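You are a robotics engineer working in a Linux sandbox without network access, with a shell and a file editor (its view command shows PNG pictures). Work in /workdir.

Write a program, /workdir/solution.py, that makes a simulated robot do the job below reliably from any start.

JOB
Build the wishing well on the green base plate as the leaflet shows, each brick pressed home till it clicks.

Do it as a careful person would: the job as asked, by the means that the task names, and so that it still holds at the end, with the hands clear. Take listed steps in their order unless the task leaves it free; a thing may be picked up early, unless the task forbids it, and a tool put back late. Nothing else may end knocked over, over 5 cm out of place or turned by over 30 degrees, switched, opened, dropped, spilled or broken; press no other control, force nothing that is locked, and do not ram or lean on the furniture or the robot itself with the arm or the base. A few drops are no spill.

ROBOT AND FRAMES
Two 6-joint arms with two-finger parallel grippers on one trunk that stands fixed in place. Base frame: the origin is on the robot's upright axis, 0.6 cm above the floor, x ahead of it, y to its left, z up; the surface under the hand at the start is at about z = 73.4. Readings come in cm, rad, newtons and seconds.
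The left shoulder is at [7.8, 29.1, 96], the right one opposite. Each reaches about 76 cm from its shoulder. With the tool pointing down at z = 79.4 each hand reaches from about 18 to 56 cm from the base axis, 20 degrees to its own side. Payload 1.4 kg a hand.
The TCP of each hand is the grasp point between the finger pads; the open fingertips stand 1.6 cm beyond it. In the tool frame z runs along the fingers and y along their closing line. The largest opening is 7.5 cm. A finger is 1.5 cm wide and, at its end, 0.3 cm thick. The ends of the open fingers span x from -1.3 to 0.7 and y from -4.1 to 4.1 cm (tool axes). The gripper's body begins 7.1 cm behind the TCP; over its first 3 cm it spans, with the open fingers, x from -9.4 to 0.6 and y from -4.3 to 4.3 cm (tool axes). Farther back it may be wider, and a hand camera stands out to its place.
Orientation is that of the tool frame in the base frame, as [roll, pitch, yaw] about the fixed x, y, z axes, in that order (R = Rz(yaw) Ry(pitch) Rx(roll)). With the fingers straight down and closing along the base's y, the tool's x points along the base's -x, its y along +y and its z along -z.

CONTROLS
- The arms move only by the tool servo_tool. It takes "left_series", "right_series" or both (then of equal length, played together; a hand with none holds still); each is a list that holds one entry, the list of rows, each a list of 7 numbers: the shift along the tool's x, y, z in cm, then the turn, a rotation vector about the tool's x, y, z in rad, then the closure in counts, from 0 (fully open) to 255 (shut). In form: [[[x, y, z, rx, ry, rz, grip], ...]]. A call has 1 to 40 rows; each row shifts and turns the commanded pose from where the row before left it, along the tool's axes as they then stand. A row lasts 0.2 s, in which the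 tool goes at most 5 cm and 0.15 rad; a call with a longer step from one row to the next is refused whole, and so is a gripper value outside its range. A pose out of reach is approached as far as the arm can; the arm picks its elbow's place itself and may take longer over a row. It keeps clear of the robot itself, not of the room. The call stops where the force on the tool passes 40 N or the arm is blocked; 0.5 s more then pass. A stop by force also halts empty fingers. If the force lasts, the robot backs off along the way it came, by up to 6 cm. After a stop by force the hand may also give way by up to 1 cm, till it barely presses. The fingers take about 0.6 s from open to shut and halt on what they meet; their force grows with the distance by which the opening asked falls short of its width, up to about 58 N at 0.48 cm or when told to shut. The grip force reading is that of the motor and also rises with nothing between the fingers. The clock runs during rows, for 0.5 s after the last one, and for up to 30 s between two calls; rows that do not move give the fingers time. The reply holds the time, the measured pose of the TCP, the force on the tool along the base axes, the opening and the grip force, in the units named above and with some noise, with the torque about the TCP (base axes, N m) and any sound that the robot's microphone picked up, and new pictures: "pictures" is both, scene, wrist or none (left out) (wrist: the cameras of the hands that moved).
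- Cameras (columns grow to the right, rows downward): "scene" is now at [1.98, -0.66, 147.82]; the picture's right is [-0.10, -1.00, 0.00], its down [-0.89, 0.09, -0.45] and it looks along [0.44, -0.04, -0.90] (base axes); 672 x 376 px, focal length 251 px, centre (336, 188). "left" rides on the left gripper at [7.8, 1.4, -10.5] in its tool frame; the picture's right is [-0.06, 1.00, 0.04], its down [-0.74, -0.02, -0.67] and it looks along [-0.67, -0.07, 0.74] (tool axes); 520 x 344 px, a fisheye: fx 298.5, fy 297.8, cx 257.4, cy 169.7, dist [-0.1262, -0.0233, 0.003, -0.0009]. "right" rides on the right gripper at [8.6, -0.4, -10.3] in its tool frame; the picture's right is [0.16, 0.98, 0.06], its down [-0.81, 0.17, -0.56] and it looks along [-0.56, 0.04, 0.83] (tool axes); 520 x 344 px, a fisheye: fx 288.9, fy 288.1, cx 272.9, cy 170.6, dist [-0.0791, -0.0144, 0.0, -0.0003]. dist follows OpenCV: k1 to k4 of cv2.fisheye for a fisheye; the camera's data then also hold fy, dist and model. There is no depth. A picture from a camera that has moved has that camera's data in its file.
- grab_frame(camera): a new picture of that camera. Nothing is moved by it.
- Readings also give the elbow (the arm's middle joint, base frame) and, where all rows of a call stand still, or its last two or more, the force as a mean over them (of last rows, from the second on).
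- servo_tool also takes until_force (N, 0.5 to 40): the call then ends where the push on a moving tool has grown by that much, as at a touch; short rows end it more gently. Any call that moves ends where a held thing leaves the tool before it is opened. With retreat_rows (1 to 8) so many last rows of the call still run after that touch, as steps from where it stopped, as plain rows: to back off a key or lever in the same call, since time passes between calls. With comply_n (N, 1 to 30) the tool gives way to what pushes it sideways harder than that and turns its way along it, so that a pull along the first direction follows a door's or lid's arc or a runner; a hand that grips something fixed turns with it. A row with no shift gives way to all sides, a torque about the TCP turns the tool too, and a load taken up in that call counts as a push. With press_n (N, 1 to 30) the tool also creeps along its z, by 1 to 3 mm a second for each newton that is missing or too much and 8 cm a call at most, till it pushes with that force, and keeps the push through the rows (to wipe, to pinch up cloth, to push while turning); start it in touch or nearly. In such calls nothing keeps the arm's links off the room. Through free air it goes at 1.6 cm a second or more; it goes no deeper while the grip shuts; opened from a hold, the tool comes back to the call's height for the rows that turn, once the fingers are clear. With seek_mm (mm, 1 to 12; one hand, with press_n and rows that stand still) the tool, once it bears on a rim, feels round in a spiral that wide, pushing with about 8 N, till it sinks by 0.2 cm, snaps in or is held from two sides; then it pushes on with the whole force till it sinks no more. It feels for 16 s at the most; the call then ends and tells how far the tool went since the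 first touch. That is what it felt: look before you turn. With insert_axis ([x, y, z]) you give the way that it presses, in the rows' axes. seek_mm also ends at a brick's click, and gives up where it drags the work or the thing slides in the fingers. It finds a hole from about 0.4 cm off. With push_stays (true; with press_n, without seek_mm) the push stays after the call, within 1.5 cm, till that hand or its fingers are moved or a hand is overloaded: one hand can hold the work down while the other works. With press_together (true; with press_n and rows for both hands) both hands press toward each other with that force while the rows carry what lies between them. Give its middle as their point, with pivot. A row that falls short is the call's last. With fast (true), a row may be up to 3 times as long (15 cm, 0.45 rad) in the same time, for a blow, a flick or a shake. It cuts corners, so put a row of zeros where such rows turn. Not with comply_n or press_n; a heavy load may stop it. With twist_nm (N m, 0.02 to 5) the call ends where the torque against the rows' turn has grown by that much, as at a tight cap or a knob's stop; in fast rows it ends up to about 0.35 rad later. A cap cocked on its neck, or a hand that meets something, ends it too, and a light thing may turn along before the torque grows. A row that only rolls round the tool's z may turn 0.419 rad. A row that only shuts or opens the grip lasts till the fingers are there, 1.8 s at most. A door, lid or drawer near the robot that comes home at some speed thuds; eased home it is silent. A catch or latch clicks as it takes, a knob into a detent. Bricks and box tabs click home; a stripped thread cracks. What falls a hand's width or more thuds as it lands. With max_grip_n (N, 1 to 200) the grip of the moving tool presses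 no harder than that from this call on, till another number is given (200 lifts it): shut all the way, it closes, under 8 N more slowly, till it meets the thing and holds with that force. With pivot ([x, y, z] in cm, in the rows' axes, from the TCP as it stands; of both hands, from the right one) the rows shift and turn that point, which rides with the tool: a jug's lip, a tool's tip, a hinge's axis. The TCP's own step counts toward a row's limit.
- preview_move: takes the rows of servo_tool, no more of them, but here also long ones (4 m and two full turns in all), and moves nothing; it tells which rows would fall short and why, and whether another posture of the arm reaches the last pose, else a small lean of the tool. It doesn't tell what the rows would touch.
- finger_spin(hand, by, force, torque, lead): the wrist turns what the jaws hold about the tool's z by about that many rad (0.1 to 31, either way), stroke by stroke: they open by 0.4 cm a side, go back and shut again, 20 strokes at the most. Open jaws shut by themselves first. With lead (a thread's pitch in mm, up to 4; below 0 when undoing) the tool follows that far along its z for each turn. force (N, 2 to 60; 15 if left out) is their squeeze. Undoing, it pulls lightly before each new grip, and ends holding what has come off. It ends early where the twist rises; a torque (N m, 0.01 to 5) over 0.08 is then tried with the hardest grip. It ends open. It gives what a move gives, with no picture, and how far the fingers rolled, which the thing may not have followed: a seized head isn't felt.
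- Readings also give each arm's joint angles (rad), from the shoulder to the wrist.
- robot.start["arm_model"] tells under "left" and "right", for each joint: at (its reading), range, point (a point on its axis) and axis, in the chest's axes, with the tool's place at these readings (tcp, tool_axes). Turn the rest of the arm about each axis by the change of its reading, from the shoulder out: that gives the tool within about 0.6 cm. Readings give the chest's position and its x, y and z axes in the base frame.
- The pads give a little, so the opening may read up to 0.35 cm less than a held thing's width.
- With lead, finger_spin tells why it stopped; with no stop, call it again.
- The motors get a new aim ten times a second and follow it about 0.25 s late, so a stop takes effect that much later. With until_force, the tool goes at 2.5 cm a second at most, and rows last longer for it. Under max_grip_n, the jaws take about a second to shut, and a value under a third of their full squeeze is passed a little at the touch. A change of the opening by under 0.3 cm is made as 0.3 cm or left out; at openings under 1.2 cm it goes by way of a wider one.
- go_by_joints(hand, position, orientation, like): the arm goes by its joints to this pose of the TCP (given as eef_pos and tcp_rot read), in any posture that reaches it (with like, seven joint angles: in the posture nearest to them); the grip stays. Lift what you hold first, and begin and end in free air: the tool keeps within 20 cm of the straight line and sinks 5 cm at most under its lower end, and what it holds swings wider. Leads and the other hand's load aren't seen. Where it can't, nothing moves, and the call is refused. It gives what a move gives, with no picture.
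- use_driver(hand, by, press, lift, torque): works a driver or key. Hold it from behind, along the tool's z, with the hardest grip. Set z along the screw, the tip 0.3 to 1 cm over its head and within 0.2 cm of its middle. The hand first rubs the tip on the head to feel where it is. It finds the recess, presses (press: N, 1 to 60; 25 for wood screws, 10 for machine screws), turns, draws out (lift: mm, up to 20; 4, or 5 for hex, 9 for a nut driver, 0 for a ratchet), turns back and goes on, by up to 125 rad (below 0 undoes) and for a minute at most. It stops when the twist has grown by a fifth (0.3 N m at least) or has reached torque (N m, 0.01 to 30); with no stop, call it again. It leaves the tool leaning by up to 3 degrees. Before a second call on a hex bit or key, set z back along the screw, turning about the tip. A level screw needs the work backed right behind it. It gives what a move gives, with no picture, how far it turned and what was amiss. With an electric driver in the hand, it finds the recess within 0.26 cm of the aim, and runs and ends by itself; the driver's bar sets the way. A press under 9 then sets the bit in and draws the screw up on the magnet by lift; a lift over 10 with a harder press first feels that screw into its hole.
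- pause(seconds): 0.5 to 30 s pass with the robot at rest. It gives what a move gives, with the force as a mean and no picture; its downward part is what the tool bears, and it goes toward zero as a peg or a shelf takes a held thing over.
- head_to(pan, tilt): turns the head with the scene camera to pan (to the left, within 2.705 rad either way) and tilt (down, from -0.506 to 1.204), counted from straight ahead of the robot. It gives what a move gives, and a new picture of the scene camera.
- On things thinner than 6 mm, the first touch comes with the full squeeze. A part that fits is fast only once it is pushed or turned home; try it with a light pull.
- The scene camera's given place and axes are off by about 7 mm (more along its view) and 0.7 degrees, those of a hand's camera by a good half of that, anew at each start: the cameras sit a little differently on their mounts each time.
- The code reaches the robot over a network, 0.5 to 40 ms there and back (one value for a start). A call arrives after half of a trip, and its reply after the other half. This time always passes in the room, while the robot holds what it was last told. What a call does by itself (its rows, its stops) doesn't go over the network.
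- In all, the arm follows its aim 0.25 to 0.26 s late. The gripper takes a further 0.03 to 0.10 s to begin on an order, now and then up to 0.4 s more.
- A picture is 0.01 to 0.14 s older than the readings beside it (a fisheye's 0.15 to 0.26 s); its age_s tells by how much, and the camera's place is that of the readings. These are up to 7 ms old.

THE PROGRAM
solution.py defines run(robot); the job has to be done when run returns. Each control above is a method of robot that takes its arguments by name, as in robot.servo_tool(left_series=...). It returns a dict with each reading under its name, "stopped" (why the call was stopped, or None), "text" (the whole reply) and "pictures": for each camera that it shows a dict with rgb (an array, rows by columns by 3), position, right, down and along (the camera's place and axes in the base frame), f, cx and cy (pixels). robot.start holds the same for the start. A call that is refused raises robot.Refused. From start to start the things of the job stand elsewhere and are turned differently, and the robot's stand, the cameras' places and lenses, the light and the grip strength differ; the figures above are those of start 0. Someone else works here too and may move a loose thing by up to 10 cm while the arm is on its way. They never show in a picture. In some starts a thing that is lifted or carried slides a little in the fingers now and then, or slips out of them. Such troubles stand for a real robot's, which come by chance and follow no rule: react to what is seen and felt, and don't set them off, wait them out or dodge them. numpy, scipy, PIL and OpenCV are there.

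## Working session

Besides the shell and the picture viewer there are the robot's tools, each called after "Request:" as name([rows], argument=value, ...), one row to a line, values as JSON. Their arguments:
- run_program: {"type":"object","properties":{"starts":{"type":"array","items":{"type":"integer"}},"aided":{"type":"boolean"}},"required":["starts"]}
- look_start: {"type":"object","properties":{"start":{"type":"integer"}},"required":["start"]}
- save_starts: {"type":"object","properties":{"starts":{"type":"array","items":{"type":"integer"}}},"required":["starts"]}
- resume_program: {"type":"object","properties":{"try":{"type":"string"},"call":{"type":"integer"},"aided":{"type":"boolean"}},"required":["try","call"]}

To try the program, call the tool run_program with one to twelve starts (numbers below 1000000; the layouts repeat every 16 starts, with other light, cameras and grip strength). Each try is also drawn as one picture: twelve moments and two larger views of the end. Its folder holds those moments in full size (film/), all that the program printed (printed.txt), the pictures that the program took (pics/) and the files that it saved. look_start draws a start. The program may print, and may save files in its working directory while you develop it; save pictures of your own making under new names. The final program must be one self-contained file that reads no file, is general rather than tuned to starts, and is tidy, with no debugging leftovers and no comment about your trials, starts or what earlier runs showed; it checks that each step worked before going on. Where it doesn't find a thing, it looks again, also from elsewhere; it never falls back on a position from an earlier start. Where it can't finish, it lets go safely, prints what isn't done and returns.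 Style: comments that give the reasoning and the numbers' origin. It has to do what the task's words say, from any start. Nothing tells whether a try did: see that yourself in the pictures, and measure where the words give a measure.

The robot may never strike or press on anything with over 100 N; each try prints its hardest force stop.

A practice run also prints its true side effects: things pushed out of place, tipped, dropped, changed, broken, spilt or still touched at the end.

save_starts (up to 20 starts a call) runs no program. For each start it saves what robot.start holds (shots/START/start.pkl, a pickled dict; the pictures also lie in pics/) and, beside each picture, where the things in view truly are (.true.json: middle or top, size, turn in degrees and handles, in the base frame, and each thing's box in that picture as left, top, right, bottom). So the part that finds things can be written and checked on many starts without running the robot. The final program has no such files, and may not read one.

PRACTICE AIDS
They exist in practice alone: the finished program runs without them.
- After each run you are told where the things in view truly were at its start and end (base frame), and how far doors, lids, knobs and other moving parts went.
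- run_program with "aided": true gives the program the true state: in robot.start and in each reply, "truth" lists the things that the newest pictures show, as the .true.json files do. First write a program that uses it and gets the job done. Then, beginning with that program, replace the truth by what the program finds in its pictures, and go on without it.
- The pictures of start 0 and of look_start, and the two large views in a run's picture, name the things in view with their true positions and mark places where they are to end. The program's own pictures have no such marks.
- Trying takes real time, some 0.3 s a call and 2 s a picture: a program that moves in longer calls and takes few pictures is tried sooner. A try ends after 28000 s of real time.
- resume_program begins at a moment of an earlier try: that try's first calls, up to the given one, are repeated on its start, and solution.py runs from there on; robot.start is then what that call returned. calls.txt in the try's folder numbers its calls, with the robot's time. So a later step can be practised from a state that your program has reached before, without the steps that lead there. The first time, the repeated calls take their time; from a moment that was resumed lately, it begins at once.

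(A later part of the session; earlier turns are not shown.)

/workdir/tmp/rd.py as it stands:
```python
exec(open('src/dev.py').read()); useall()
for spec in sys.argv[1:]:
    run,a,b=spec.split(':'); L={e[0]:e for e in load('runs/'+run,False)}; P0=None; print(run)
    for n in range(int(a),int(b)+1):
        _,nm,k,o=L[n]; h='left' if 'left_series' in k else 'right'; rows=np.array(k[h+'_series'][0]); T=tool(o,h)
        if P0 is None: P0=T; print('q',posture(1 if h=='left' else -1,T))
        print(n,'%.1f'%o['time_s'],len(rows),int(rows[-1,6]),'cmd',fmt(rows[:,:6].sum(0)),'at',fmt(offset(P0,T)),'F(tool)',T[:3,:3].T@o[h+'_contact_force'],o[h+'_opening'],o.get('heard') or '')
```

```bash
cd /workdir; sed -n 138,216p runs/030_start147/exp.txt | cut -c1-170; python tmp/rd.py 030_start147:455:472
```

```text
352 STEP 5 white round brick t=580 cost 0.0 [ 40.79 -39.13  75.29]
354   hover [('white round brick', 0.6, 0, array([-0. , -0.2,  0.2]))]
354   grasp right 10 0 cost 0.0 seat
356   refine [-0.2  0.1  0.2|-0.1  0.1 -0.5] 0.59
359   down 0.79 F 0.4 False
360   refine [-0.5  0.2  0.4|-0.2 -0.2  0.1] 0.61
363   shut [-0.1  0.0 -0.7|-0.0 -0.2 -0.0] 3.01
365   load [-0.1  0.0  0.1|-0.1  0.0 -0.3] m0.38
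367    miss [-2.8 -0.2 19.5| 0.6  0.2 -1.1] hand [ 0.4 -0.0 -0.5| 0.6  0.4  0.2] m0.44
369    miss [ 0.1  0.7  9.0| 0.5  0.1 -0.0] hand [ 0.1  0.0 -0.2|-0.1  0.4 -0.1] m0.45
373    miss [-0.4 -1.0  2.6|-0.7  0.3  0.0] hand [-0.3 -0.1  0.3| 0.2 -0.6 -0.2] m0.40
373     rests [-0.4 -0.1  3.6]
377    slide 0 1.7 [3.3 0.5 0.2]
379    miss [-0.4 -0.9  2.7|-0.3 -0.6 -0.1] hand [ 0.1 -0.0 -0.2|-0.2 -0.1 -0.0] m0.40
379     rests [-0.4 -0.1  3.6]
382    press 23 [] [-1.4 -2.  -4.2]
388    check [-0.2 -0.1  0.3|-0.7 -1.6 -0.2] rawz 0.1 m0.60 []
394       !  heard: click
394    press 13 ['click'] [-0.6 -0.4 -0.6]
398    check [-0.3 -0.1  0.3| 0.5  0.3 -0.0] rawz -0.3 m0.65 ['click']
398 STEP 5 white round brick t=631 cost 1.3 [51.25 20.69 74.77]
401   hover [('white round brick', 0.57, 0, array([-0.3, -0.3, -0.3]))]
401   grasp left 20 0 cost 1.3 seat
403   refine [-1.1 -0.3  0.1| 0.3  0.2  0.4] 0.51
407   down 0.64 F 1.1 False
408   refine [ 1.6  0.1 -0.1| 0.2 -0.2  0.8] 0.38
411   shut [ 1.5 -0.0  0.0| 0.0  0.2 -0.0] 3.04
413   load [-0.1 -0.4 -0.7| 0.6  0.3  0.8] m0.55
415    miss [ 1.8  1.1 31.3| 0.7 -1.3 -0.8] hand [-0.2  0.1  0.5| 0.1  0.6  0.1] m0.50
417    miss [-0.7 -0.2 11.4| 0.3 -0.0 -0.5] hand [ 0.2  0.0 -0.4| 0.3  0.3  0.3] m0.48
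421    miss [ 1.2 -0.7  3.4| 0.0 -0.2 -0.4] hand [-0.4  0.1  0.5|-0.0 -0.1  0.2] m0.48
421     rests [1.6 0.1 4.2]
424    slide 0 1.2 [-3.8  0.9 -1. ]
426    miss [-0.4 -0.7  2.7| 0.2  0.3 -0.3] hand [ 0.3  0.0 -0.4| 0.1  0.1  0.1] m0.49
426     rests [-0.  -0.   3.3]
428       !  heard: click
428    press 16 ['click'] [-2.3  0.7 -6. ]
433    check [ 0.1  0.1  0.6|-0.9  0.6  0.1] rawz 0.8 m0.64 ['click']
433 STEP 6 pink round brick t=682 cost 0.0 [ 47.01 -33.29  75.46]
437   hover [('pink round brick', 0.63, 1, array([ 0., -0., -0.]))]
437   grasp right 10 0 cost 0.0 seat
439   refine [-0.3 -0.0  0.4|-0.2  0.1 -0.3] 0.57
443   down 0.82 F 1.1 False
444   refine [-1.0 -0.2  0.4| 0.1 -0.3 -0.6] 0.59
447   shut [-0.5 -0.0  0.4|-0.0 -0.1  0.0] 3.04
449   load [-0.5 -0.2 -0.1|-0.9  1.0 -1.3] m0.49
451    miss [-0.5 -1.3 20.4| 0.3  1.0 -1.4] hand [-0.0  0.1  0.0| 0.6  0.4  0.8] m0.45
453    miss [ 0.5  1.1 10.1| 0.0  0.0 -0.0] hand [ 0.1 -0.0 -0.1| 0.1 -0.1  0.3] m0.45
458    miss [-0.5 -0.0  2.9|-0.1 -0.1  0.2] hand [-0.4  0.0  0.4|-0.2 -0.1 -0.2] m0.49
458     rests [-0.5 -0.2  2.7]
460    slide 0 0.8 [ 1.6  0.9 -0. ]
462    miss [-0.6  0.1  3.0|-0.1 -0.1 -0.0] hand [ 0.1 -0.0 -0.1| 0.0 -0.0  0.0] m0.48
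462     rests [-0.5 -0.2  2.7]
465    press 23 [] [-1.4 -0.7 -1.2]
471    check [-5.6  0.2 -5.2|-3.6 -3.9 -2.5] rawz -5.2 m0.39 []
471 TROUBLE the pink round brick is not on its seat
472 STEP 6 pink round brick t=737 cost 0.0 [ 32.01 -17.17  80.38]
474   hover [('pink round brick', 0.82, 22, array([-1. , -0.7, -0.2]))]
474   grasp right 10 0 cost 0.1 seat
476   refine [ 0.4 -1.4 -2.4|-1.2 -1.0  0.2] 0.65
481   down 0.97 F 1.1 False
482   refine [ 0.5  1.0  1.9|-0.5  0.2 -0.3] 0.53
485   shut [ 0.0 -0.0  0.2| 0.0  0.2  0.0] 3.07
487   load [-0.2  0.0  0.0| 0.0  0.1  0.1] m0.58
489    miss [-0.2 -0.7 20.8| 0.1  0.1  0.1] hand [-0.2 -0.0  0.4| 0.0  0.8 -0.4] m0.55
491    miss [ 0.2  1.6  7.2| 0.5  0.2 -1.1] hand [ 0.3  0.1  0.0|-0.0  0.3  1.2] m0.52
495    miss [ 0.2  0.7  2.8| 0.4  0.3 -0.3] hand [-0.2  0.1  0.2| 0.1 -0.0  0.2] m0.54
495     rests [0.3 0.6 2.7]
497    slide 0 0.8 [-1.6 -1.2 -0.1]
499    miss [ 0.2  0.6  2.7| 0.2 -0.0  0.3] hand [ 0.1  0.0 -0.1|-0.3 -0.2 -0.1] m0.54
499     rests [0.2 0.5 2.7]
502    press 23 [] [-1.3  0.1 -1.4]
508    check [ 0.0 -0.2 -3.1|-2.4 -0.9  0.1] rawz -3.1 m0.31 []
508 TROUBLE the pink round brick is not on its seat
509 STEP 6 pink round brick t=782 cost 0.0 [ 32.04 -17.17  80.41]
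511   hover []
511 TROUBLE the pink round brick is not where it was
514  sweep [ 32. -17.  75.] 9 [(array([ 29., -22.,  79.]), 0.85, 179)]
514 STEP 6 pink round brick t=791 cost 71.3 [ 28.51 -22.17  78.98]
030_start147
q [ 0.45  0.24  1.98  0.73 -0.01 -0.05]
455 721.3 1 255 cmd [ 0.6  0.4  3.1|-0.0  0.0 -0.0] at [ 0.0  0.0  0.0| 0.0  0.0  0.0] F(tool) [ 0.16  0.14 -2.27] 3.04 
456 722.0 1 255 cmd [ 0.6  0.1  3.0|-0.0  0.0 -0.0] at [-0.0 -0.1  0.1| 0.0  0.0  0.0] F(tool) [-0.26  0.09 -5.05] 3.04 
457 722.9 2 255 cmd [ 3.6 -0.9 -4.8| 0.4  0.8  0.0] at [ 0.2  0.7 -0.2|-0.1  0.1 -0.2] F(tool) [-3.44  0.4  -1.37] 3.04 
458 723.6 1 255 cmd [ 0.0  0.0  0.0| 0.0  0.0  0.0] at [ 0.0  0.1 -0.1|-0.1 -0.0 -0.1] F(tool) [-0.88  0.97 -1.76] 3.04 
459 724.9 1 255 cmd [-0.0  2.6 -0.3|-0.4  0.1  0.1] at [-0.1  0.3 -0.2|-0.1 -0.1 -0.1] F(tool) [-2.48 -0.23 -1.85] 3.04 
460 725.6 1 255 cmd [-0.0  1.8 -0.0|-0.5 -0.0  0.0] at [ 0.1  1.9 -0.1|-0.3  0.1 -0.1] F(tool) [ 1.55 -0.42 -1.53] 3.04 
461 726.3 1 255 cmd [ 0.2 -2.3  0.0| 0.6 -0.0 -0.2] at [ 0.1  1.3 -0.1|-0.0 -0.0 -0.2] F(tool) [-0.29  0.39 -2.29] 3.04 
462 727.0 1 255 cmd [ 0.0  0.0  0.0| 0.0  0.0  0.0] at [ 0.1  1.3 -0.1|-0.0 -0.0 -0.2] F(tool) [-0.8   0.03 -1.78] 3.04 
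463 728.5 3 255 cmd [11.8 -1.2  6.2| 0.4  2.3 -0.1] at [ 0.4  1.1  0.2| 0.2  0.1 -0.0] F(tool) [-2.92  0.55 -7.48] 3.04 
464 729.6 3 255 cmd [14.0 -0.9  7.4| 0.4  2.9  0.1] at [ 1.0  1.2  0.6| 0.3  0.1 -0.0] F(tool) [ -3.98  -0.5  -14.  ] 3.04 
465 730.8 3 255 cmd [14.4 -0.5  7.4| 0.3  2.8 -0.1] at [ 1.8  1.2  0.8| 0.2  0.3  0.1] F(tool) [ -4.55  -1.55 -20.3 ] 3.04 
466 731.7 2 255 cmd [-30.1  1.5 -17.3|-0.5 -6.1  0.2] at [ 0.2  0.7 -0.0| 0.2  0.0  0.2] F(tool) [-2.29 -0.45 -6.38] 3.04 
467 732.4 1 255 cmd [-13.0  0.1 -7.3|-0.1 -2.7  0.2] at [ 0.0  1.1 -0.3| 0.1 -0.1  0.1] F(tool) [-0.65 -0.77 -0.48] 3.04 
468 733.1 1 255 cmd [-3.1  0.5 -1.9|-0.2 -0.6 -0.1] at [-0.0  1.2 -0.8| 0.3 -0.1  0.2] F(tool) [-1.45 -0.88  0.8 ] 3.04 
469 734.0 1 112 cmd [ 0.0  0.0  0.0| 0.0  0.0  0.0] at [-0.1  1.6 -1.0| 0.3 -0.2  0.2] F(tool) [-1.07 -0.73  0.83] 4.22 
470 735.4 4 112 cmd [-7.7  0.1 -44.9| 0.2  0.1  0.1] at [-7.0  1.4 -43.7| 0.3  0.1  0.1] F(tool) [ 2.36 -0.42 -0.15] 4.22 
471 736.1 1 112 cmd [ 0.0  0.0  0.0| 0.0  0.0  0.0] at [-7.0  1.0 -43.7| 0.3  0.1  0.2] F(tool) [-0.57  0.21 -0.2 ] 4.22 
472 737.4 2 112 cmd [-5.1 -0.8 -32.5| 0.1  0.3 -0.0] at [-11.4  1.4 -76.8| 0.3  0.1  0.1] F(tool) [1.49 0.11 1.03] 4.22 
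```

```bash
cd /workdir; cat src/p2_shapes.py | sed -n 60,186p; cat tmp/rd.py; cat tmp/raw.py
```

```text
            hit = np.flatnonzero((at < np.minimum(leave, np.maximum(top, foot))) & (at < near))
            spot = start[:, hit] + at[hit] * rays[:2, hit]
            radius = np.hypot(*spot) + 1e-6
            wall = enter[hit] > top[hit]
            bore = ~wall & (radius < BORE_R)
            back = cross_circle(start[:, hit], rays[:2, hit], BORE_R)[1]
            floor = bore & (back > foot[hit])
            # The rim is rounded off to both sides, so its shading turns with the radius.
            lean = np.where(wall, 1, (2 * radius - STUD_R - BORE_R) / (STUD_R - BORE_R))
            inside = (start[:, hit] + np.minimum(back, foot[hit]) * rays[:2, hit]) / BORE_R
            near[hit] = at[hit]
            face[hit] = 9 - wall + bore + floor.astype(int)
            shade[:, hit] = np.where(bore, inside, spot / radius * lean)


def cross_circle(start, rays, radius):
    """Where rays in the plane enter and leave a circle about the origin."""
    a = rays[0] ** 2 + rays[1] ** 2 + np.float32(1e-9)
    middle = -(start[0] * rays[0] + start[1] * rays[1]) / a
    room = radius ** 2 - (start[0] * rays[1] - start[1] * rays[0]) ** 2 / a
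    half = np.where(room > 0, np.sqrt(np.abs(room) / a), np.float32(-1e6))
    return middle - half, middle + half


def box_planes(x0, x1, y0, y1, z0, z1):
    return [(0, 0, 1, z1), (0, 0, -1, -z0), (1, 0, 0, x1), (-1, 0, 0, -x0),
            (0, 1, 0, y1), (0, -1, 0, -y0)]


def box_corners(x0, x1, y0, y1, z0, z1):
    return [(x, y, z) for x in (x0, x1) for y in (y0, y1) for z in (z0, z1)]


class Kind(Solid):
    """A kind of brick. It looks the same again after a turn by its period."""

    def __init__(self, name, colour, nx, ny, height, form="box"):
        self.name, self.colour, self.form, self.long = name, colour, form, nx > ny
        self.half = hx, hy = nx * PITCH / 2 - SEAM, ny * PITCH / 2 - SEAM
        self.period = 2 * np.pi if form == "slope" else np.pi / 2 if nx == ny else np.pi
        self.top = height + (0 if form == "tile" else STUD_H)
        planes = box_planes(-hx, hx, -hy, hy, 0, height)
        studs = [((1 - nx) * PITCH / 2, nx), ((1 - ny) * PITCH / 2, ny)]
        if form == "slope":
            planes.append(((height - SLOPE_LIP) / hx, 0, 1, height))
            studs[0] = (-PITCH / 2, 1)
        rim = product((-hx, STUD_R - PITCH / 2, hx), (-hy, hy))
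        if form == "round":
            rim = [hx * rot_z(turn * np.pi / 8)[0, :2] for turn in range(16)]
        self.hull = np.array([(x, y, z) for x, y in rim  # the points on which it can rest
                              for z in (0, SLOPE_LIP if form == "slope" and x > 0 else self.top)])
        super().__init__(planes[:2] if form == "round" else planes,
                         box_corners(-hx, hx, -hy, hy, 0, self.top),
                         hx if form == "round" else None,
                         None if form == "tile" else studs, height)

    def cast(self, eye, rays):
        """Adds the underside's hollow (face 7), in which a square brick has a row of tubes."""
        near, face, shade = super().cast(eye, rays)
        if eye[2] < 0:
            under, (hx, hy) = np.flatnonzero((face == 1) & (near < np.inf)), self.half
            x, y = np.abs(eye[:2, None] + near[under] * rays[:2, under])
            hollow = np.hypot(x, y) < hx - WALL
            if not self.radius:
                tube = np.abs(np.hypot(wrap(x, PITCH), y) - 0.55) < 0.12
                hollow = (x < hx - WALL) & (y < hy - WALL) & ~(tube & (x < hx - PITCH / 2))
            face[under[hollow]] = 7
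        return near, face, shade


BASE = Kind("green base plate", "green", 8, 8, PLATE_H)
TILE = Kind("blue tile", "blue", 2, 2, PLATE_H, "tile")
LONG = Kind("grey 2x6 brick", "grey", 6, 2, BRICK_H)
GREY = Kind("grey 2x2 brick", "grey", 2, 2, BRICK_H)
WHITE = Kind("white round brick", "white", 2, 2, BRICK_H, "round")
PINK = Kind("pink round brick", "pink", 2, 2, BRICK_H, "round")
BEAM = Kind("brown 2x6 plate", "brown", 6, 2, PLATE_H)
PURPLE = Kind("purple 2x2 brick", "purple", 2, 2, BRICK_H)
SLOPE = Kind("purple slope", "purple", 2, 2, BRICK_H, "slope")
YELLOW = Kind("yellow round brick", "yellow", 2, 2, BRICK_H, "round")


def grid(x, y, plates, turn=0.0):
    """A brick's pose on the base plate: studs from its middle and height in plates."""
    return pose(rot_z(turn), (x * PITCH, y * PITCH, plates * PLATE_H))


# Steps 2 to 10 of the leaflet, in its order (step 1 is the base plate itself).
LEAFLET = [
    (2, TILE, grid(0, 0, 1)),
    (3, LONG, grid(0, 2, 1)), (3, LONG, grid(0, -2, 1)),
    (4, GREY, grid(2, 0, 1)), (4, GREY, grid(-2, 0, 1)),
    (5, WHITE, grid(2, 0, 4)), (5, WHITE, grid(-2, 0, 4)),
    (6, PINK, grid(2, 0, 7)), (6, PINK, grid(-2, 0, 7)),
    (7, BEAM, grid(0, 0, 10)),
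    (8, PURPLE, grid(0, 0, 11)), (8, SLOPE, grid(2, 0, 11)), (8, SLOPE, grid(-2, 0, 11, np.pi)),
    (9, SLOPE, grid(1, 0, 14)), (9, SLOPE, grid(-1, 0, 14, np.pi)),
    (10, YELLOW, grid(0, 0, 17)),
]

# A finger in the tool's frame, measured in pictures: its end, its straight edge toward the
# camera, the slanting edge at its back, and its thickness, which grows in two stretches
# (thickness carried on to the end, growth for each cm).
TIP_Z, FINGER_FRONT, FINGER_BACK, FINGER_SLANT = 1.6, 0.6, -0.7, 0.717
FINGER_TAPERS = ((0.258, 0.182), (-0.376, 0.416))


def finger_solid(side, thickness, growth):
    planes = [(0, 0, 1, TIP_Z), (0, 0, -1, 8), (1, 0, 0, FINGER_FRONT), (0, -side, 0, 0),
              (-1, 0, FINGER_SLANT, FINGER_SLANT * TIP_Z - FINGER_BACK),
              (0, side, growth, thickness + growth * TIP_Z)]
    root = side * (thickness + growth * (8 + TIP_Z))
    return Solid(planes, box_corners(FINGER_BACK, FINGER_FRONT, 0, side * 0.3, TIP_Z, TIP_Z)
                 + box_corners(-8, FINGER_FRONT, 0, root, -8, -8))


FINGERS = [(side, finger_solid(side, *taper)) for side in (1, -1) for taper in FINGER_TAPERS]
# A box round the fingers' roots and their rails, which hide the rest of the picture.
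PALM = Solid(box_planes(-9.4, 0.7, -7, 7, -8, -5.5), box_corners(-9.4, 0.7, -7, 7, -8, -5.5))


def finger_parts(opening):
    """The fingers as (solid, pose in the tool's frame, number shared by one finger)."""
    apart = opening + 0.11  # a brick's width less the opening that is read when holding it
    return [(solid, shift(0, side * apart / 2, 0), ("finger", side)) for side, solid in FINGERS]


exec(open('src/dev.py').read()); useall()
for spec in sys.argv[1:]:
    run,a,b=spec.split(':'); L={e[0]:e for e in load('runs/'+run,False)}; P0=None; print(run)
    for n in range(int(a),int(b)+1):
        _,nm,k,o=L[n]; h='left' if 'left_series' in k else 'right'; rows=np.array(k[h+'_series'][0]); T=tool(o,h)
        if P0 is None: P0=T; print('q',posture(1 if h=='left' else -1,T))
        print(n,'%.1f'%o['time_s'],len(rows),int(rows[-1,6]),'cmd',fmt(rows[:,:6].sum(0)),'at',fmt(offset(P0,T)),'F(tool)',T[:3,:3].T@o[h+'_contact_force'],o[h+'_opening'],o.get('heard') or '')
exec(open('src/dev.py').read())
ims=[]
for spec in sys.argv[1:]:
    run,ns=spec.split(':'); run=glob.glob('runs/'+run)[0]
    L={e[0]:e for e in load(run,False)}
    for n in map(int,ns.split(',')):
        p=list(L[n][3]['pictures'].values())[0]; im=cv2.imdecode(p['rgb'],1)[::-1,::-1].copy(); cv2.putText(im,str(n),(5,20),0,.6,(255,0,0),2); ims.append(im)
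mont(ims,min(3,len(ims)))
```

```bash
cd /workdir; export OMP_NUM_THREADS=1 OPENBLAS_NUM_THREADS=1; python tmp/raw.py 030_start147:453,462,471,474,499,508
```

```text
(no output)
```

View /workdir/tmp/m.png

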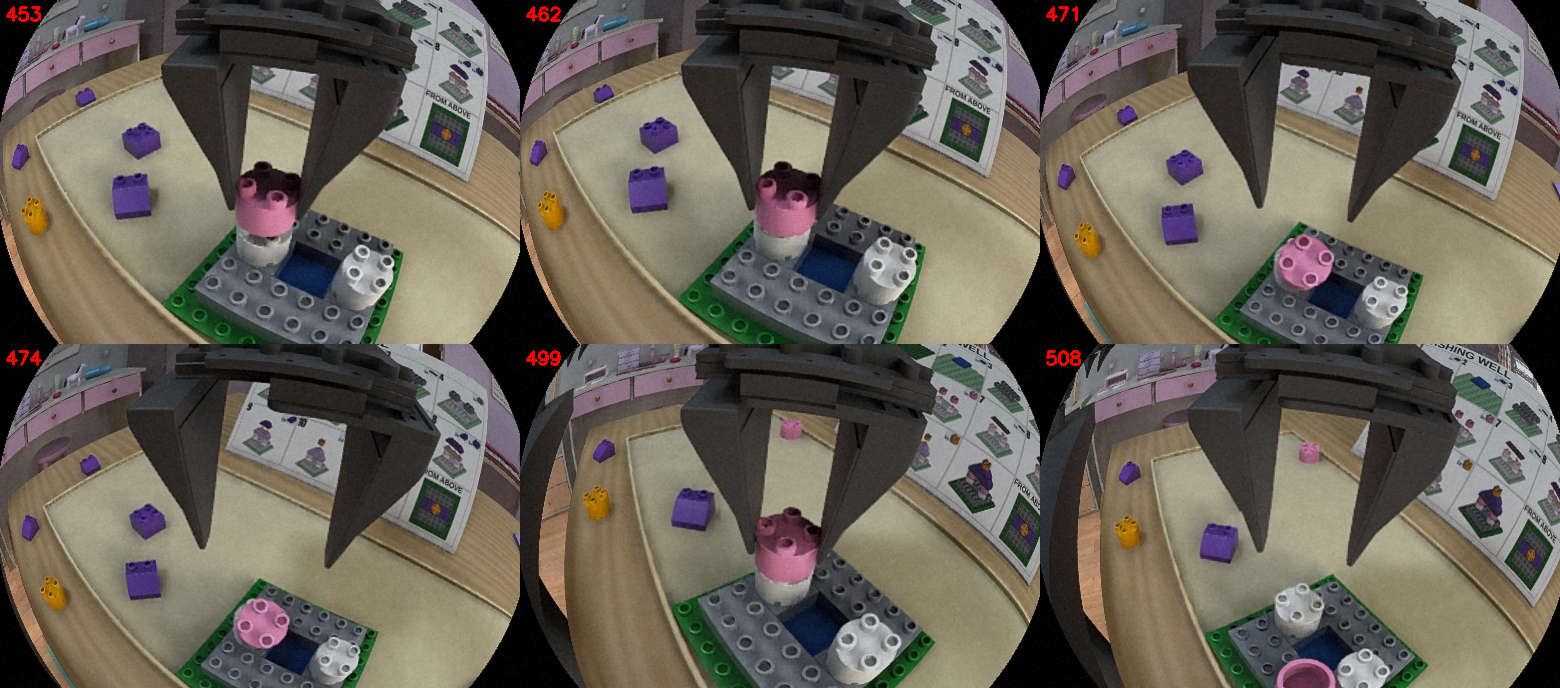

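```bash
cd /workdir; cat src/dev.py; cat src/hook_drill.py; ls tmp/*.py | tr '\n' ' '; ls; cat tmp/ed.py
```

```text
import pickle, numpy as np, cv2, glob, sys
np.set_printoptions(precision=2,suppress=True,linewidth=200)
def load(run, decode=True):
    if isinstance(run,int) or str(run).isdigit(): run=glob.glob(f'/workdir/runs/{int(run):03d}_*')[0]
    f=open(run+'/log.pkl','rb'); L=[]
    while True:
        try: e=pickle.load(f)
        except Exception: break
        if decode:
            for p in e[3].get('pictures',{}).values(): p['rgb']=cv2.imdecode(p['rgb'],1)
        L.append(e)
    return L
def extra(o):
    return [l for l in o['text'].split('\n') if not l.startswith(('left_','right_','chest','head','time_s','left joints','right joints','stops so'))]
def mont(ims,cols,sc=1,out='/workdir/tmp/m.png'):
    h=max(i.shape[0] for i in ims);w=max(i.shape[1] for i in ims);rows=(len(ims)+cols-1)//cols
    W=np.zeros((h*rows,w*cols,3),np.uint8)
    for k,i in enumerate(ims): W[h*(k//cols):h*(k//cols)+i.shape[0],w*(k%cols):w*(k%cols)+i.shape[1]]=i
    if sc!=1: W=cv2.resize(W,None,fx=sc,fy=sc,interpolation=cv2.INTER_CUBIC if sc>1 else cv2.INTER_AREA)
    cv2.imwrite(out,W[...,::-1])
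import time
def use(*names):
    for n in names: exec(compile(open(glob.glob(f'/workdir/src/{n}_*.py')[0]).read(),glob.glob(f'/workdir/src/{n}_*.py')[0],'exec'),globals())
def tool(o,h): return pose(Rotation.from_euler('xyz',o[h+'_tcp_rot']).as_matrix(),o[h+'_eef_pos'])
def overlay(view,parts,crop=None,Z=3,size=None):
    """zoomed picture with thin model edges; rotated by 180 for hand cameras"""
    import copy
    if crop is None: lo,hi=view.window(parts[:1],1,15)
    else: lo,hi=np.array(crop[:2]),np.array(crop[2:])
    if size is not None:
        c=(lo+hi)//2; size=np.array(size); lo=np.clip(c-size//2,0,np.array(view.lens.size)-size); hi=lo+size
    L=copy.copy(view.lens); L.tables={}; L.focal=L.focal*Z; L.centre=(L.centre-lo+.5)*Z-.5; L.size=tuple((hi-lo)*Z)
    r,c=np.mgrid[:L.size[1],:L.size[0]]; L.tables[1]=(np.float32(L.rays(np.stack([c,r],-1))),None)
    im=cv2.resize(view.rgb[lo[1]:hi[1],lo[0]:hi[0]],None,fx=Z,fy=Z,interpolation=cv2.INTER_CUBIC)
    if parts:
        lab=Drawing(L,1,(0,0,*L.size),parts).label
        e=np.zeros(lab.shape,bool); e[1:]|=lab[1:]!=lab[:-1]; e[:,1:]|=lab[:,1:]!=lab[:,:-1]
        im[e]=im[e]*.4+np.array([255,40,40])*.6
    return im[::-1,::-1].copy() if view.lens.size[0]<600 else im
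def kind_of(name):
    for k,K in (('green',BASE),('tile',TILE),('grey two-by-six',LONG),('grey',GREY),('white',WHITE),('pink',PINK),('brown',BEAM),('sloped',SLOPE),('purple',PURPLE),('yellow',YELLOW)):
        if k in name: return K
def true_pose(t): return pose(rot_z(t['yaw']*DEG),[*t['centre'][:2],t['centre'][2]-kind_of(t['name']).top/2])
def scat(x,y,c=None,W=380,H=280,title=''):
    x=np.asarray(x,float);y=np.asarray(y,float)
    im=np.full((H,W,3),255,np.uint8); x0,x1,y0,y1=min(x.min(),0),max(x.max(),0),min(y.min(),0),max(y.max(),0)
    X=lambda v:int(20+(v-x0)/(x1-x0+1e-9)*(W-40)); Y=lambda v:int(H-20-(v-y0)/(y1-y0+1e-9)*(H-50))
    cv2.line(im,(X(0),0),(X(0),H),(200,200,200));cv2.line(im,(0,Y(0)),(W,Y(0)),(200,200,200))
    cols=[(220,0,0),(0,150,0),(0,0,230),(200,150,0),(160,0,200),(0,170,170),(0,0,0),(128,128,128)]
    for i in range(len(x)): cv2.circle(im,(X(x[i]),Y(y[i])),2,cols[int(c[i])%8] if c is not None else (0,0,0),-1)
    cv2.putText(im,'%s x %.3g..%.3g y %.3g..%.3g'%(title,x0,x1,y0,y1),(4,14),0,.42,(0,0,0)); return im
def scenes():
    """(name, picture, truth) of scene pictures with parked arms, then of the starts"""
    import json; out=[]
    for run in sorted(glob.glob('/workdir/runs/007_*'))+['/workdir/runs/010_start%d'%s for s in(0,3,8)]:
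        L=load(run,False); o=[o for n,c,k,o in L if c=='head_to'][0]; p=o['pictures']['scene']; p['rgb']=cv2.imdecode(p['rgb'],1)
        T=list(o['truth']); T+=[t for e in L for t in e[3].get('truth',[]) if 'yellow' in t['name']][:1]
        out.append((run[-7:],p,T))
    for s in range(16):
        out.append((str(s),pickle.load(open(f'/workdir/shots/{s}/start.pkl','rb'))['pictures']['scene'],json.load(open(f'/workdir/shots/{s}/pics/000_scene.true.json'))['things']))
    return out
def log(*a): print(*a)
def fmt(d): return '[%4.1f %4.1f %4.1f|%4.1f %4.1f %4.1f]'%(*d[:3]*10,*np.degrees(d[3:]))
def useall(): use(*sorted(f.split('/')[-1].split('_')[0] for f in glob.glob('/workdir/src/p*_*.py')))
def states(run):
    f=open(run+'/state.pkl','rb'); S={}
    while True:
        try: e=pickle.load(f)
        except Exception: return S
        S[e['n']]=e
_lens={}
def mkview(o,st,key=None):
    h=st['arm']; p=dict(o['pictures'][h])
    if p['rgb'].ndim<3: p['rgb']=cv2.imdecode(p['rgb'],1)
    lens=_lens.setdefault((p['f'],p['cx']),None) or Lens(p); _lens[p['f'],p['cx']]=lens
    s=1 if h=='left' else -1; T=tool_pose(s,posture(s,tool(o,h))+st['bias'])
    return View(p,lens,T@st['mount'],moved(inv(st['mount']),finger_parts(o[h+'_opening'])+[(PALM,np.eye(4),'palm')]))
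def mktray(st):
    t=Tray.__new__(Tray); t.frame,t.half=st['tray']; return t

def snap(run,n=0):
    import io
    K={k.name:k for k in globals().values() if isinstance(k,Kind)}
    class U(pickle.Unpickler):
        def persistent_load(s,p):
            if p[0]=='lens':
                l=Lens.__new__(Lens); l.__dict__=pickle.loads(p[1]); return l
            return K[p[1]] if p[0]=='kind' else None if p[0]=='robot' else globals()[p[1]]
    f=open('/workdir/runs/'+run+'/snaps.pkl','rb')
    while True:
        k,b=pickle.load(f)
        if k>=n: return U(io.BytesIO(b)).load()
_VERB=1
def _drill(self):
    S=self.site
    self.persist(S.get_bearings,lambda:True,4); self.persist(self.take_stock,lambda:True,3)
    rng=np.random.default_rng(int(abs(S.plate[1,3])*1000))
    kinds=[GREY,WHITE,PINK,PURPLE,SLOPE,LONG,YELLOW,SLOPE,TILE,BEAM]
    for i in rng.permutation(len(kinds)):
        kind=kinds[i]; st=[]
        self.to_do=[(0,kind,seat(0,0,1)) for e in LEAFLET if e[1] is kind]; self.searches=0; S.astray=None
        def over(arm,seat):
            if st:
                self.set_down(arm,cheapest(self.planner.set_downs(kind,arm,inv(arm.load.pose),S.obstacles()))[1]); raise _Done
            st.append(1); _drop(self,arm,'plate' if kind is TILE or rng.random()<0.2 else 'tray',seat,rng)
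        Builder.bring_over=lambda s,arm,seat: over(arm,seat)
        try: self.persist(self.advance,lambda:False,10)
        except _Done: log('DRILL ok',kind.name)
        except Trouble as t: log('DRILL FAILED',kind.name,t)
Builder.build=_drill; _LIMIT=420
tmp/a.py tmp/b1.py tmp/b2.py tmp/b3.py tmp/bias.py tmp/br.py tmp/c1.py tmp/c2.py tmp/c3.py tmp/c4.py tmp/c5.py tmp/c6.py tmp/c8.py tmp/col.py tmp/d1.py tmp/d2.py tmp/d3.py tmp/d4.py tmp/d5.py tmp/det.py tmp/e1.py tmp/e10.py tmp/e11.py tmp/e2.py tmp/e3.py tmp/e4.py tmp/e5.py tmp/e6.py tmp/e7.py tmp/e8.py tmp/e9.py tmp/ed.py tmp/fing.py tmp/fing2.py tmp/hov.py tmp/hp.py tmp/hts.py tmp/j.py tmp/lag.py tmp/lag2.py tmp/lag3.py tmp/lag4.py tmp/lag5.py tmp/lb.py tmp/ld.py tmp/lint.py tmp/list.py tmp/meet.py tmp/mont.py tmp/mt.py tmp/near.py tmp/old_survey.py tmp/ov.py tmp/pd.py tmp/pic.py tmp/pl.py tmp/plan.py tmp/plan2.py tmp/raw.py tmp/rd.py tmp/reach.py tmp/riv.py tmp/riv2.py tmp/riv3.py tmp/rr.py tmp/seam.py tmp/seats.py tmp/shape.py tmp/sl.py tmp/stiff.py tmp/stk.py tmp/stud.py tmp/stud2.py tmp/sv.py tmp/t1.py tmp/t2.py tmp/t3.py tmp/t4.py tmp/wellset.py tmp/welltest.py tmp/wrap1.py tmp/wt.py tmp/wu.py tmp/wu2.py final.py
mk.sh
mkfinal.py
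mkres.py
pics
runs
shots
show.sh
solution.py
src
start0
tmp

def sub(f,*pairs):
    s=open(f'/workdir/src/{f}.py').read()
    for a,b in zip(pairs[::2],pairs[1::2]):
        assert s.count(a)==1,(f,a,s.count(a)); s=s.replace(a,b)
    open(f'/workdir/src/{f}.py','w').write(s)
def between(f,a,b,new):
    s=open(f'/workdir/src/{f}.py').read(); i=s.index(a); j=s.index(b,i) if b else len(s)
    open(f'/workdir/src/{f}.py','w').write(s[:i]+new+s[j:])
```

```bash
cd /workdir; cat mkres.py; cat src/p9_site.py; sed -n 1,30p src/p2_shapes.py
```

```text
import sys,pickle,base64,os,glob
os.system('sh /workdir/mk.sh')
run=glob.glob('/workdir/runs/'+sys.argv[1])[0]; n=int(sys.argv[2]); f=open(run+'/snaps.pkl','rb'); S={}
while True:
    try: k,b=pickle.load(f); S[k]=b
    except EOFError: break
k=max(x for x in S if x<=n); print('resume at',k)
open('/workdir/solution.py','a').write('\n_RESUME=(%d,%r); _LIMIT=%d\n'%(k,base64.b64encode(S[k]),k+int(sys.argv[3]) if len(sys.argv)>3 else 1500))
# --------------------------------------------------------------------------------------
# The building site: what stands where, and the ways between
# --------------------------------------------------------------------------------------

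TABLE_Z = 73.4  # the task's rough figure; the true height is found in the hands' pictures
BIAS_SPREAD = np.array([1.3, 1.6, 2.2, 2.7, 1.5, 2.2]) * DEG  # makes "2 to 6 degrees" in all


class Site:
    """Knows the arms, the base plate with what is built on it, and the loose bricks."""

    def __init__(self, robot):
        self.robot = robot
        self.arms = Arm(robot, "left", 1), Arm(robot, "right", -1)
        self.working = list(self.arms)  # the arms that are not parked
        self.plate = self.tray = None
        self.well = [(BASE, np.eye(4), 0)]  # as parts, in the base plate's frame
        self.stock = []
        self.astray = None  # the kind of a brick that may lie on any face, and on the plate too
        self.lost = False  # the base plate was not where it was expected
        self.vouched = False  # its pose has been confirmed since the last brick went on

    def well_boxes(self):
        return [box for kind, T, _ in moved(self.plate, self.well) for box in brick_boxes(kind, T)]

    def obstacles(self, *without):
        boxes = ROBOT_BOXES + (tray_boxes(self.tray) + self.well_boxes() if self.tray else [])
        for brick in self.stock:
            if brick not in without:
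                boxes += brick_boxes(brick.kind, brick.pose)
        return Obstacles(boxes)

    def fly(self, arm, goal):
        """Goes up, over all that is in the way, and straight down to the goal."""
        start, obstacles = arm.pose, self.obstacles()
        balls = hand_balls(arm, max(arm.gap, arm.opening), arm.load)
        ends = posture(arm.side, start), posture(arm.side, goal)
        count = int(max(norm((goal - start)[:2, 3]) / 2.2, np.abs(ends[1] - ends[0]).max() / 0.1))
        path = [tool_pose(arm.side, q) for q in np.linspace(*ends, count + 2)]
        heights = np.linspace(start[2, 3], goal[2, 3], len(path))
        if arm.load:  # a brick is carried no higher than need be
            heights[:] = heights.min()
        for i, T in enumerate(path):
            while (heights[i] < TABLE_Z + 30
                   and obstacles.gap(raised(T, heights[i] - T[2, 3]), balls) < 1.6):
                heights[i] += 0.5
        heights = ndimage.maximum_filter1d(heights, 5)  # the lagging arm cuts corners
        path = [raised(T, height - T[2, 3]) for T, height in zip(path, heights)]
        arm.move(*path, goal, pace=3.2)

    def park(self, arm):
        """Takes the hand out to its side, clear of the table and of the scene camera's view."""
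        outward = rot_z(1.3 * arm.side)
        self.fly(arm, pose(outward @ DOWN, arm_base(arm.side) + outward @ [22, 0, -1]))
        self.working.remove(arm)

    def travel(self, arm, goal):
        """Only one arm is over the table at a time, so the two cannot meet."""
        for other in self.working[:]:
            if other is not arm:
                self.park(other)
        self.working = [arm]
        self.fly(arm, goal)

    def gaze(self, arm, point, distance, yaw=None, tilt=0):
        """Takes a picture with the point that far off and above the fingers in the picture,
        or from the nearest such pose that the arm can take."""
        ahead = bearing(arm, point)
        roll = 0 if yaw is None else wrap(yaw - ahead)
        obstacles, balls = self.obstacles(), hand_balls(arm, WIDEST, arm.load)
        choices = product(range(-20, 50, 5), (0, 4, 8, 13, 20), (1, 0.7, 0.4, 0), (0, -0.4, 0.4))
        for lean, further, share, aside in sorted(choices, key=lambda c: (
                abs(c[0] - tilt) / 15) ** 2 + (c[1] / 5) ** 2 + 5 * (1 - c[2]) + 2 * abs(c[3])):
            ray = arm.lens.rays(arm.lens.centre * (1 + aside, 0.55))
            T = (pose(rot_z(ahead + roll * share) @ rot_y(-lean * DEG) @ DOWN, point)
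                 @ shift(*-apply(arm.mount, ray * (distance + further))))
            if (arm.leeway(T) > 0.1 and tool_tip(T)[2] > point[2] + 6
                    and obstacles.gap(T, balls) > 2):
                self.travel(arm, T)
                return arm.look()
        raise Trouble("there is no place to look from")

    def nearest_arm(self, point):
        return min(self.arms, key=lambda arm: norm(point - arm_base(arm.side)))

    def overlook(self):
        """Finds the base plate and the tray with the scene camera."""
        for arm in self.working[:]:
            self.park(arm)
        frame = shift(45, 0, TABLE_Z + TRAY_FLOOR) if self.plate is None else self.plate
        for pan, tilt in ((0, 1.05), (-0.5, 0.95), (0.5, 0.95)):
            picture = self.robot.head_to(pan=pan, tilt=tilt)["pictures"]["scene"]
            view = View(picture, Lens(picture), camera_pose(picture))
            match, plate = green_square(view, frame)
            if match > 0.45:
                self.plate = plate
                return view
        raise Trouble("the green base plate is nowhere to be seen")

    def see_well(self, view, held=(), lean=0.015):
        """Measures the base plate's pose, with all that is built on it, in a hand's picture.

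        Also returns how sure that is: about 1 if it is right, and seldom over 0.8 if not."""
        green, hiding = green_mask(view), view.hand + list(held)

        def fits(start):
            """Rows of studs also match when they are one off, and the green outline may be
            hardly in view. So each gives a first guess, and both have a say in the result."""
            guess = inv(view.camera) @ start
            prior = near_to(guess, [1, 1, 0.7, lean, lean, 0.1])
            by_outline = view.fit_outline(alone(BASE), guess, green, prior,
                                          hiding + moved(guess, self.well[1:]))
            for T in (by_outline, view.search(self.well, guess, 2, hiding)[1]):
                T, gain = view.fit(self.well, T, prior, hiding, steps=(2,))
                sure = (view.search(self.well, T, 0, hiding)[0] + 0.4 * view.outline_share(
                    alone(BASE), T, green, hiding + moved(T, self.well[1:])))
                yield gain * sure, sure, T, prior

        found = list(fits(levelled(self.plate)))
        if best(found)[1] < 0.92:  # the plate is loose, and may have been moved
            square = green_square(view, levelled(self.plate))[1]
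            found += [*fits(square), *fits(pose(self.plate[:3, :3], square[:3, 3]))]
        _, sure, T, prior = best(found)
        return view.camera @ view.fit(self.well, T, prior, hiding, steps=(1,))[0], sure

    def track(self, view, held):
        """Follows the loose base plate in a picture from close by."""
        plate, sure = self.see_well(view, held)
        jump = norm((plate - self.plate)[:2, 3])
        log("   well sure %.2f jump %.1f" % (sure, jump)) if sure < 0.8 or jump > 0.8 else None
        if sure < (0.9 if jump > 0.8 else 0.4 if self.vouched else 0.7 + 0.25 * jump):
            self.lost = True
            raise Trouble("the base plate is not where it was")
        self.plate, self.vouched = plate, True

    def relocate(self, arm):
        """Looks for the base plate from so far off that all of it is in view."""
        held = moved(inv(arm.mount) @ arm.load.pose, alone(arm.load.kind)) if arm.load else ()
        sights = []
        for across, tilt in ((0, 0), (10, -15), (-10, 15)):
            view = self.gaze(arm, self.plate[:3, 3] + (0, across, 0), 33, tilt=tilt)
            sights.append(self.see_well(view, held)[::-1])
            log("   relocate %.2f" % sights[-1][0], (sights[-1][1] - self.plate)[:3, 3])
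            if sights[-1][0] > 0.88:
                break
        sure, plate = best(sights)
        if sure > 0.65:
            self.plate, self.lost, self.vouched = levelled(plate), False, True

    def get_bearings(self):
        """Finds each joint's bias, and the base plate's pose, from pictures of the level plate.

        The postures differ widely, so that each joint shows in them."""
        scene = self.overlook()
        self.tray, sights = Tray(scene, self.plate), []
        for arm in sorted(self.arms, key=lambda arm: -norm(self.plate[:3, 3] - arm_base(arm.side))):
            arm.gap, mounts = 5.1, []
            for roll, tilt, distance in ((0, -15, 33), (1.2, 0, 22), (0, 30, 26), (-1.2, 0, 22)):
                middle = self.plate[:3, 3]
                view = self.gaze(arm, middle, distance, bearing(arm, middle) + roll, tilt)
                mounts.append(offset(arm.stated_mount, arm.find_mount(view)))
                log(" mount", arm.name, fmt(mounts[-1]))
                sights.append((arm, arm.q, inv(view.camera) @ self.see_well(view, lean=0.07)[0]))
            arm.mount = arm.stated_mount @ nudge(np.median(mounts, axis=0))
        eye = scene.camera[:3, 3]
        sight_line = (self.plate[:3, 3] - eye) / norm(self.plate[:3, 3] - eye)

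        def errors(x):
            plate, bias = pose(rot_z(x[3]), x[:3]), dict(zip(self.arms, x[4:].reshape(2, 6)))
            misfits = [offset(plate, tool_pose(arm.side, q + bias[arm]) @ arm.mount @ seen)
                       / [0.12, 0.12, 0.15, 0.006, 0.006, 0.005] for arm, q, seen in sights]
            return np.r_[np.ravel(misfits), (x[4:].reshape(2, 6) / BIAS_SPREAD).ravel(),
                         np.cross(x[:3] - eye, sight_line) / 1.2]

        fit = least_squares(errors, np.r_[self.plate[:3, 3], yaw_of(self.plate), np.zeros(12)],
                            x_scale="jac", loss="soft_l1")
        fit = least_squares(errors, fit.x, x_scale="jac", loss="cauchy", f_scale=2)
        log("bearings", fit.x[:4], np.degrees(fit.x[4:]).round(1), "cost", fit.cost, "worst", np.abs(fit.fun).max())
        log(fit.fun[:48].reshape(8, 6).T.round(1))
        if np.sum(np.abs(fit.fun[:6 * len(sights)]).reshape(-1, 6).max(1) > 7) > 1:
            raise Trouble("the pictures of the base plate disagree")
        for arm, bias in zip(self.arms, fit.x[4:].reshape(2, 6)):
            arm.bias = bias
        # The tray is measured anew, at the true height and with the plate as its landmark.
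        seen_at = eye + sight_line * (fit.x[2] - eye[2]) / sight_line[2]
        scene.camera = shift(*fit.x[:3] - seen_at) @ scene.camera
        self.plate = pose(rot_z(fit.x[3]), fit.x[:3])
        self.tray = Tray(scene, self.plate)

    def on_plate(self, point):
        return np.abs(apply(inv(self.plate), point)[:2]).max() < 7

    def bricks_about(self, view, wanted):
        """The bricks that may be lying at the wanted places of the tray and the table."""
        view = view.narrowed(moved(inv(view.camera) @ self.plate, self.well[1:]))
        spots, found = list(busy_spots(view, self.tray)), []
        narrow = self.astray and focused(view, self.astray)
        spots += [brick.middle for brick in self.stock
                  if all(norm((brick.middle - spot)[:2]) > 1.5 for spot in spots)]
        for point in spots:
            if wanted(point) and not self.on_plate(point):
                ground = self.tray.ground(point)
                found += filter(None, (brick_at(view, kinds, point, ground) for kinds in SHAPES))
                found += strays_at(narrow, self.astray, point, ground) if narrow else []
        # The table's edge is not known for sure, but beyond it lie the floor's patterns.
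        return [brick for brick in found
                if brick.match > 0.55 or self.tray.from_edge(brick.middle) > -1]

    def strays_on_plate(self, view, wanted, known):
        """The same for the base plate. There a brick counts by what the well leaves unexplained.

        Before bricks of its own colour it shows few edges, which a known one is let off."""
        obstacles = Obstacles(self.well_boxes())
        spots = [apply(T, [x, y, kind.top + 1]) for kind, T, _ in self.well
                 for x, y in product(*(np.arange(PITCH - h, h, 2 * PITCH) for h in kind.half))]
        spots = [spot for spot in spots if wanted(apply(self.plate, spot))
                 and obstacles.gap(self.plate, np.array([[*spot, 0]])) > -0.3]
        if not (self.astray and spots and view.shows(BASE, inv(view.camera) @ self.plate) > 0.4):
            return
        plate, sure = self.see_well(view)
        if sure < 0.65:
            return
        T = inv(view.camera) @ plate
        bare, narrow = view.compare(self.well, T, view.hand, 1)[0], focused(view, self.astray)
        for brick in known + [brick for point in apply(plate, spots)
                              for brick in strays_at(narrow, self.astray, point, point[2] - 1)]:
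            parts = self.well + moved(inv(plate) @ brick.pose, alone(brick.kind))
            gain = view.compare(parts, T, view.hand, 1)[0] - bare
            score = gain * brick.match ** 2
            log("    on plate", apply(inv(plate), brick.middle), "tilt %.0f m %.2f" % (tilt_of(brick.pose) / DEG, brick.match), round(gain), round(score), round(brick.score), brick in known) if _VERB else 0
            if score > 0.25 * brick.score and (gain / 2 if brick in known else score) > CLEAR_SCORE:
                yield Brick(brick.kind, brick.pose, brick.match, score)

    def scan(self, view, around=None):
        """Brings the list of loose bricks up to date with a picture, or its part round a point."""
        def wanted(point):
            ray = point - view.camera[:3, 3]
            return (norm(ray) < 40 and self.tray.inset(point) > -20
                    and apply(inv(self.tray.frame), point)[0] < self.tray.half[0] + 2
                    and (-ray[2] > 0.5 * norm(ray) if around is None else norm(point - around) < 9))

        on_ground, on_plate = [], []
        for old in self.stock[:]:
            T = inv(view.camera) @ old.pose
            if wanted(old.middle) and norm(T[:3, 3]) < 27 and view.shows(old.kind, T) > 0.9:
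                self.stock.remove(old)  # in plain view, it has to be seen again or it is gone
                (on_plate if self.on_plate(old.middle) else on_ground).extend(seen_again(view, old))
        found = winners([*self.bricks_about(view, wanted), *on_ground,
                         *self.strays_on_plate(view, wanted, on_plate)])
        for old in self.stock[:]:
            rivals = [new for new in found if new.overlaps(old)]
            if any(new.kind is old.kind or new.score > old.score for new in rivals):
                self.stock.remove(old)
            else:
                found = [new for new in found if new not in rivals]
        self.stock += found
        self.dbg = found

    def sweep(self, points, distance, turn=0.0, enough=lambda: False):
        """Looks at points with the nearer hand, turned by that much against the tray."""
        for point in points:
            if enough():
                return
            arm = self.nearest_arm(point)
            arm.gap = WIDEST
            self.scan(self.gaze(arm, point, distance, yaw_of(self.tray.frame) + turn, -10))
            log(" sweep", np.round(point), len(self.stock), [(b.middle.round(), round(b.match, 2), round(tilt_of(b.pose) / DEG)) for b in self.dbg if b.kind is self.astray])


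# --------------------------------------------------------------------------------------
# The bricks and the model of the leaflet
# --------------------------------------------------------------------------------------

# The set is of the common double size: studs 1.6 cm apart, a brick three plates high.
PITCH, PLATE_H, BRICK_H = 1.6, 0.64, 1.92
STUD_R, BORE_R, STUD_H = 0.46, 0.28, 0.42
SEAM = 0.008  # each side stands back this far from the grid
WALL = 0.34  # a side's thickness: what is left between a stud and the grid
SLOPE_LIP = 0.62  # the upright edge at a slope's low end


class Solid:
    """A convex body, given by planes n.x <= d, or an upright cylinder, with studs on top.

    A brick's frame lies in the middle of its underside, with z up and x along its length;
    a slope falls toward +x."""

    def __init__(self, planes, corners, radius=None, studs=None, height=0.0):
        self.planes = np.array(planes, np.float32)
        self.corners = np.array(corners, float)
        self.radius, self.studs, self.height = radius, studs, height

    def cast(self, eye, rays):
        """For rays (3 x n) from the eye: distance, face number and two shading values."""
        eye = eye.astype(np.float32)
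        along = self.planes[:, :3] @ rays + np.float32(1e-9)
        reach = (self.planes[:, 3] - self.planes[:, :3] @ eye)[:, None] / along
        enter = np.where(along < 0, reach, -np.inf)
        face, near = enter.argmax(0), enter.max(0)
```

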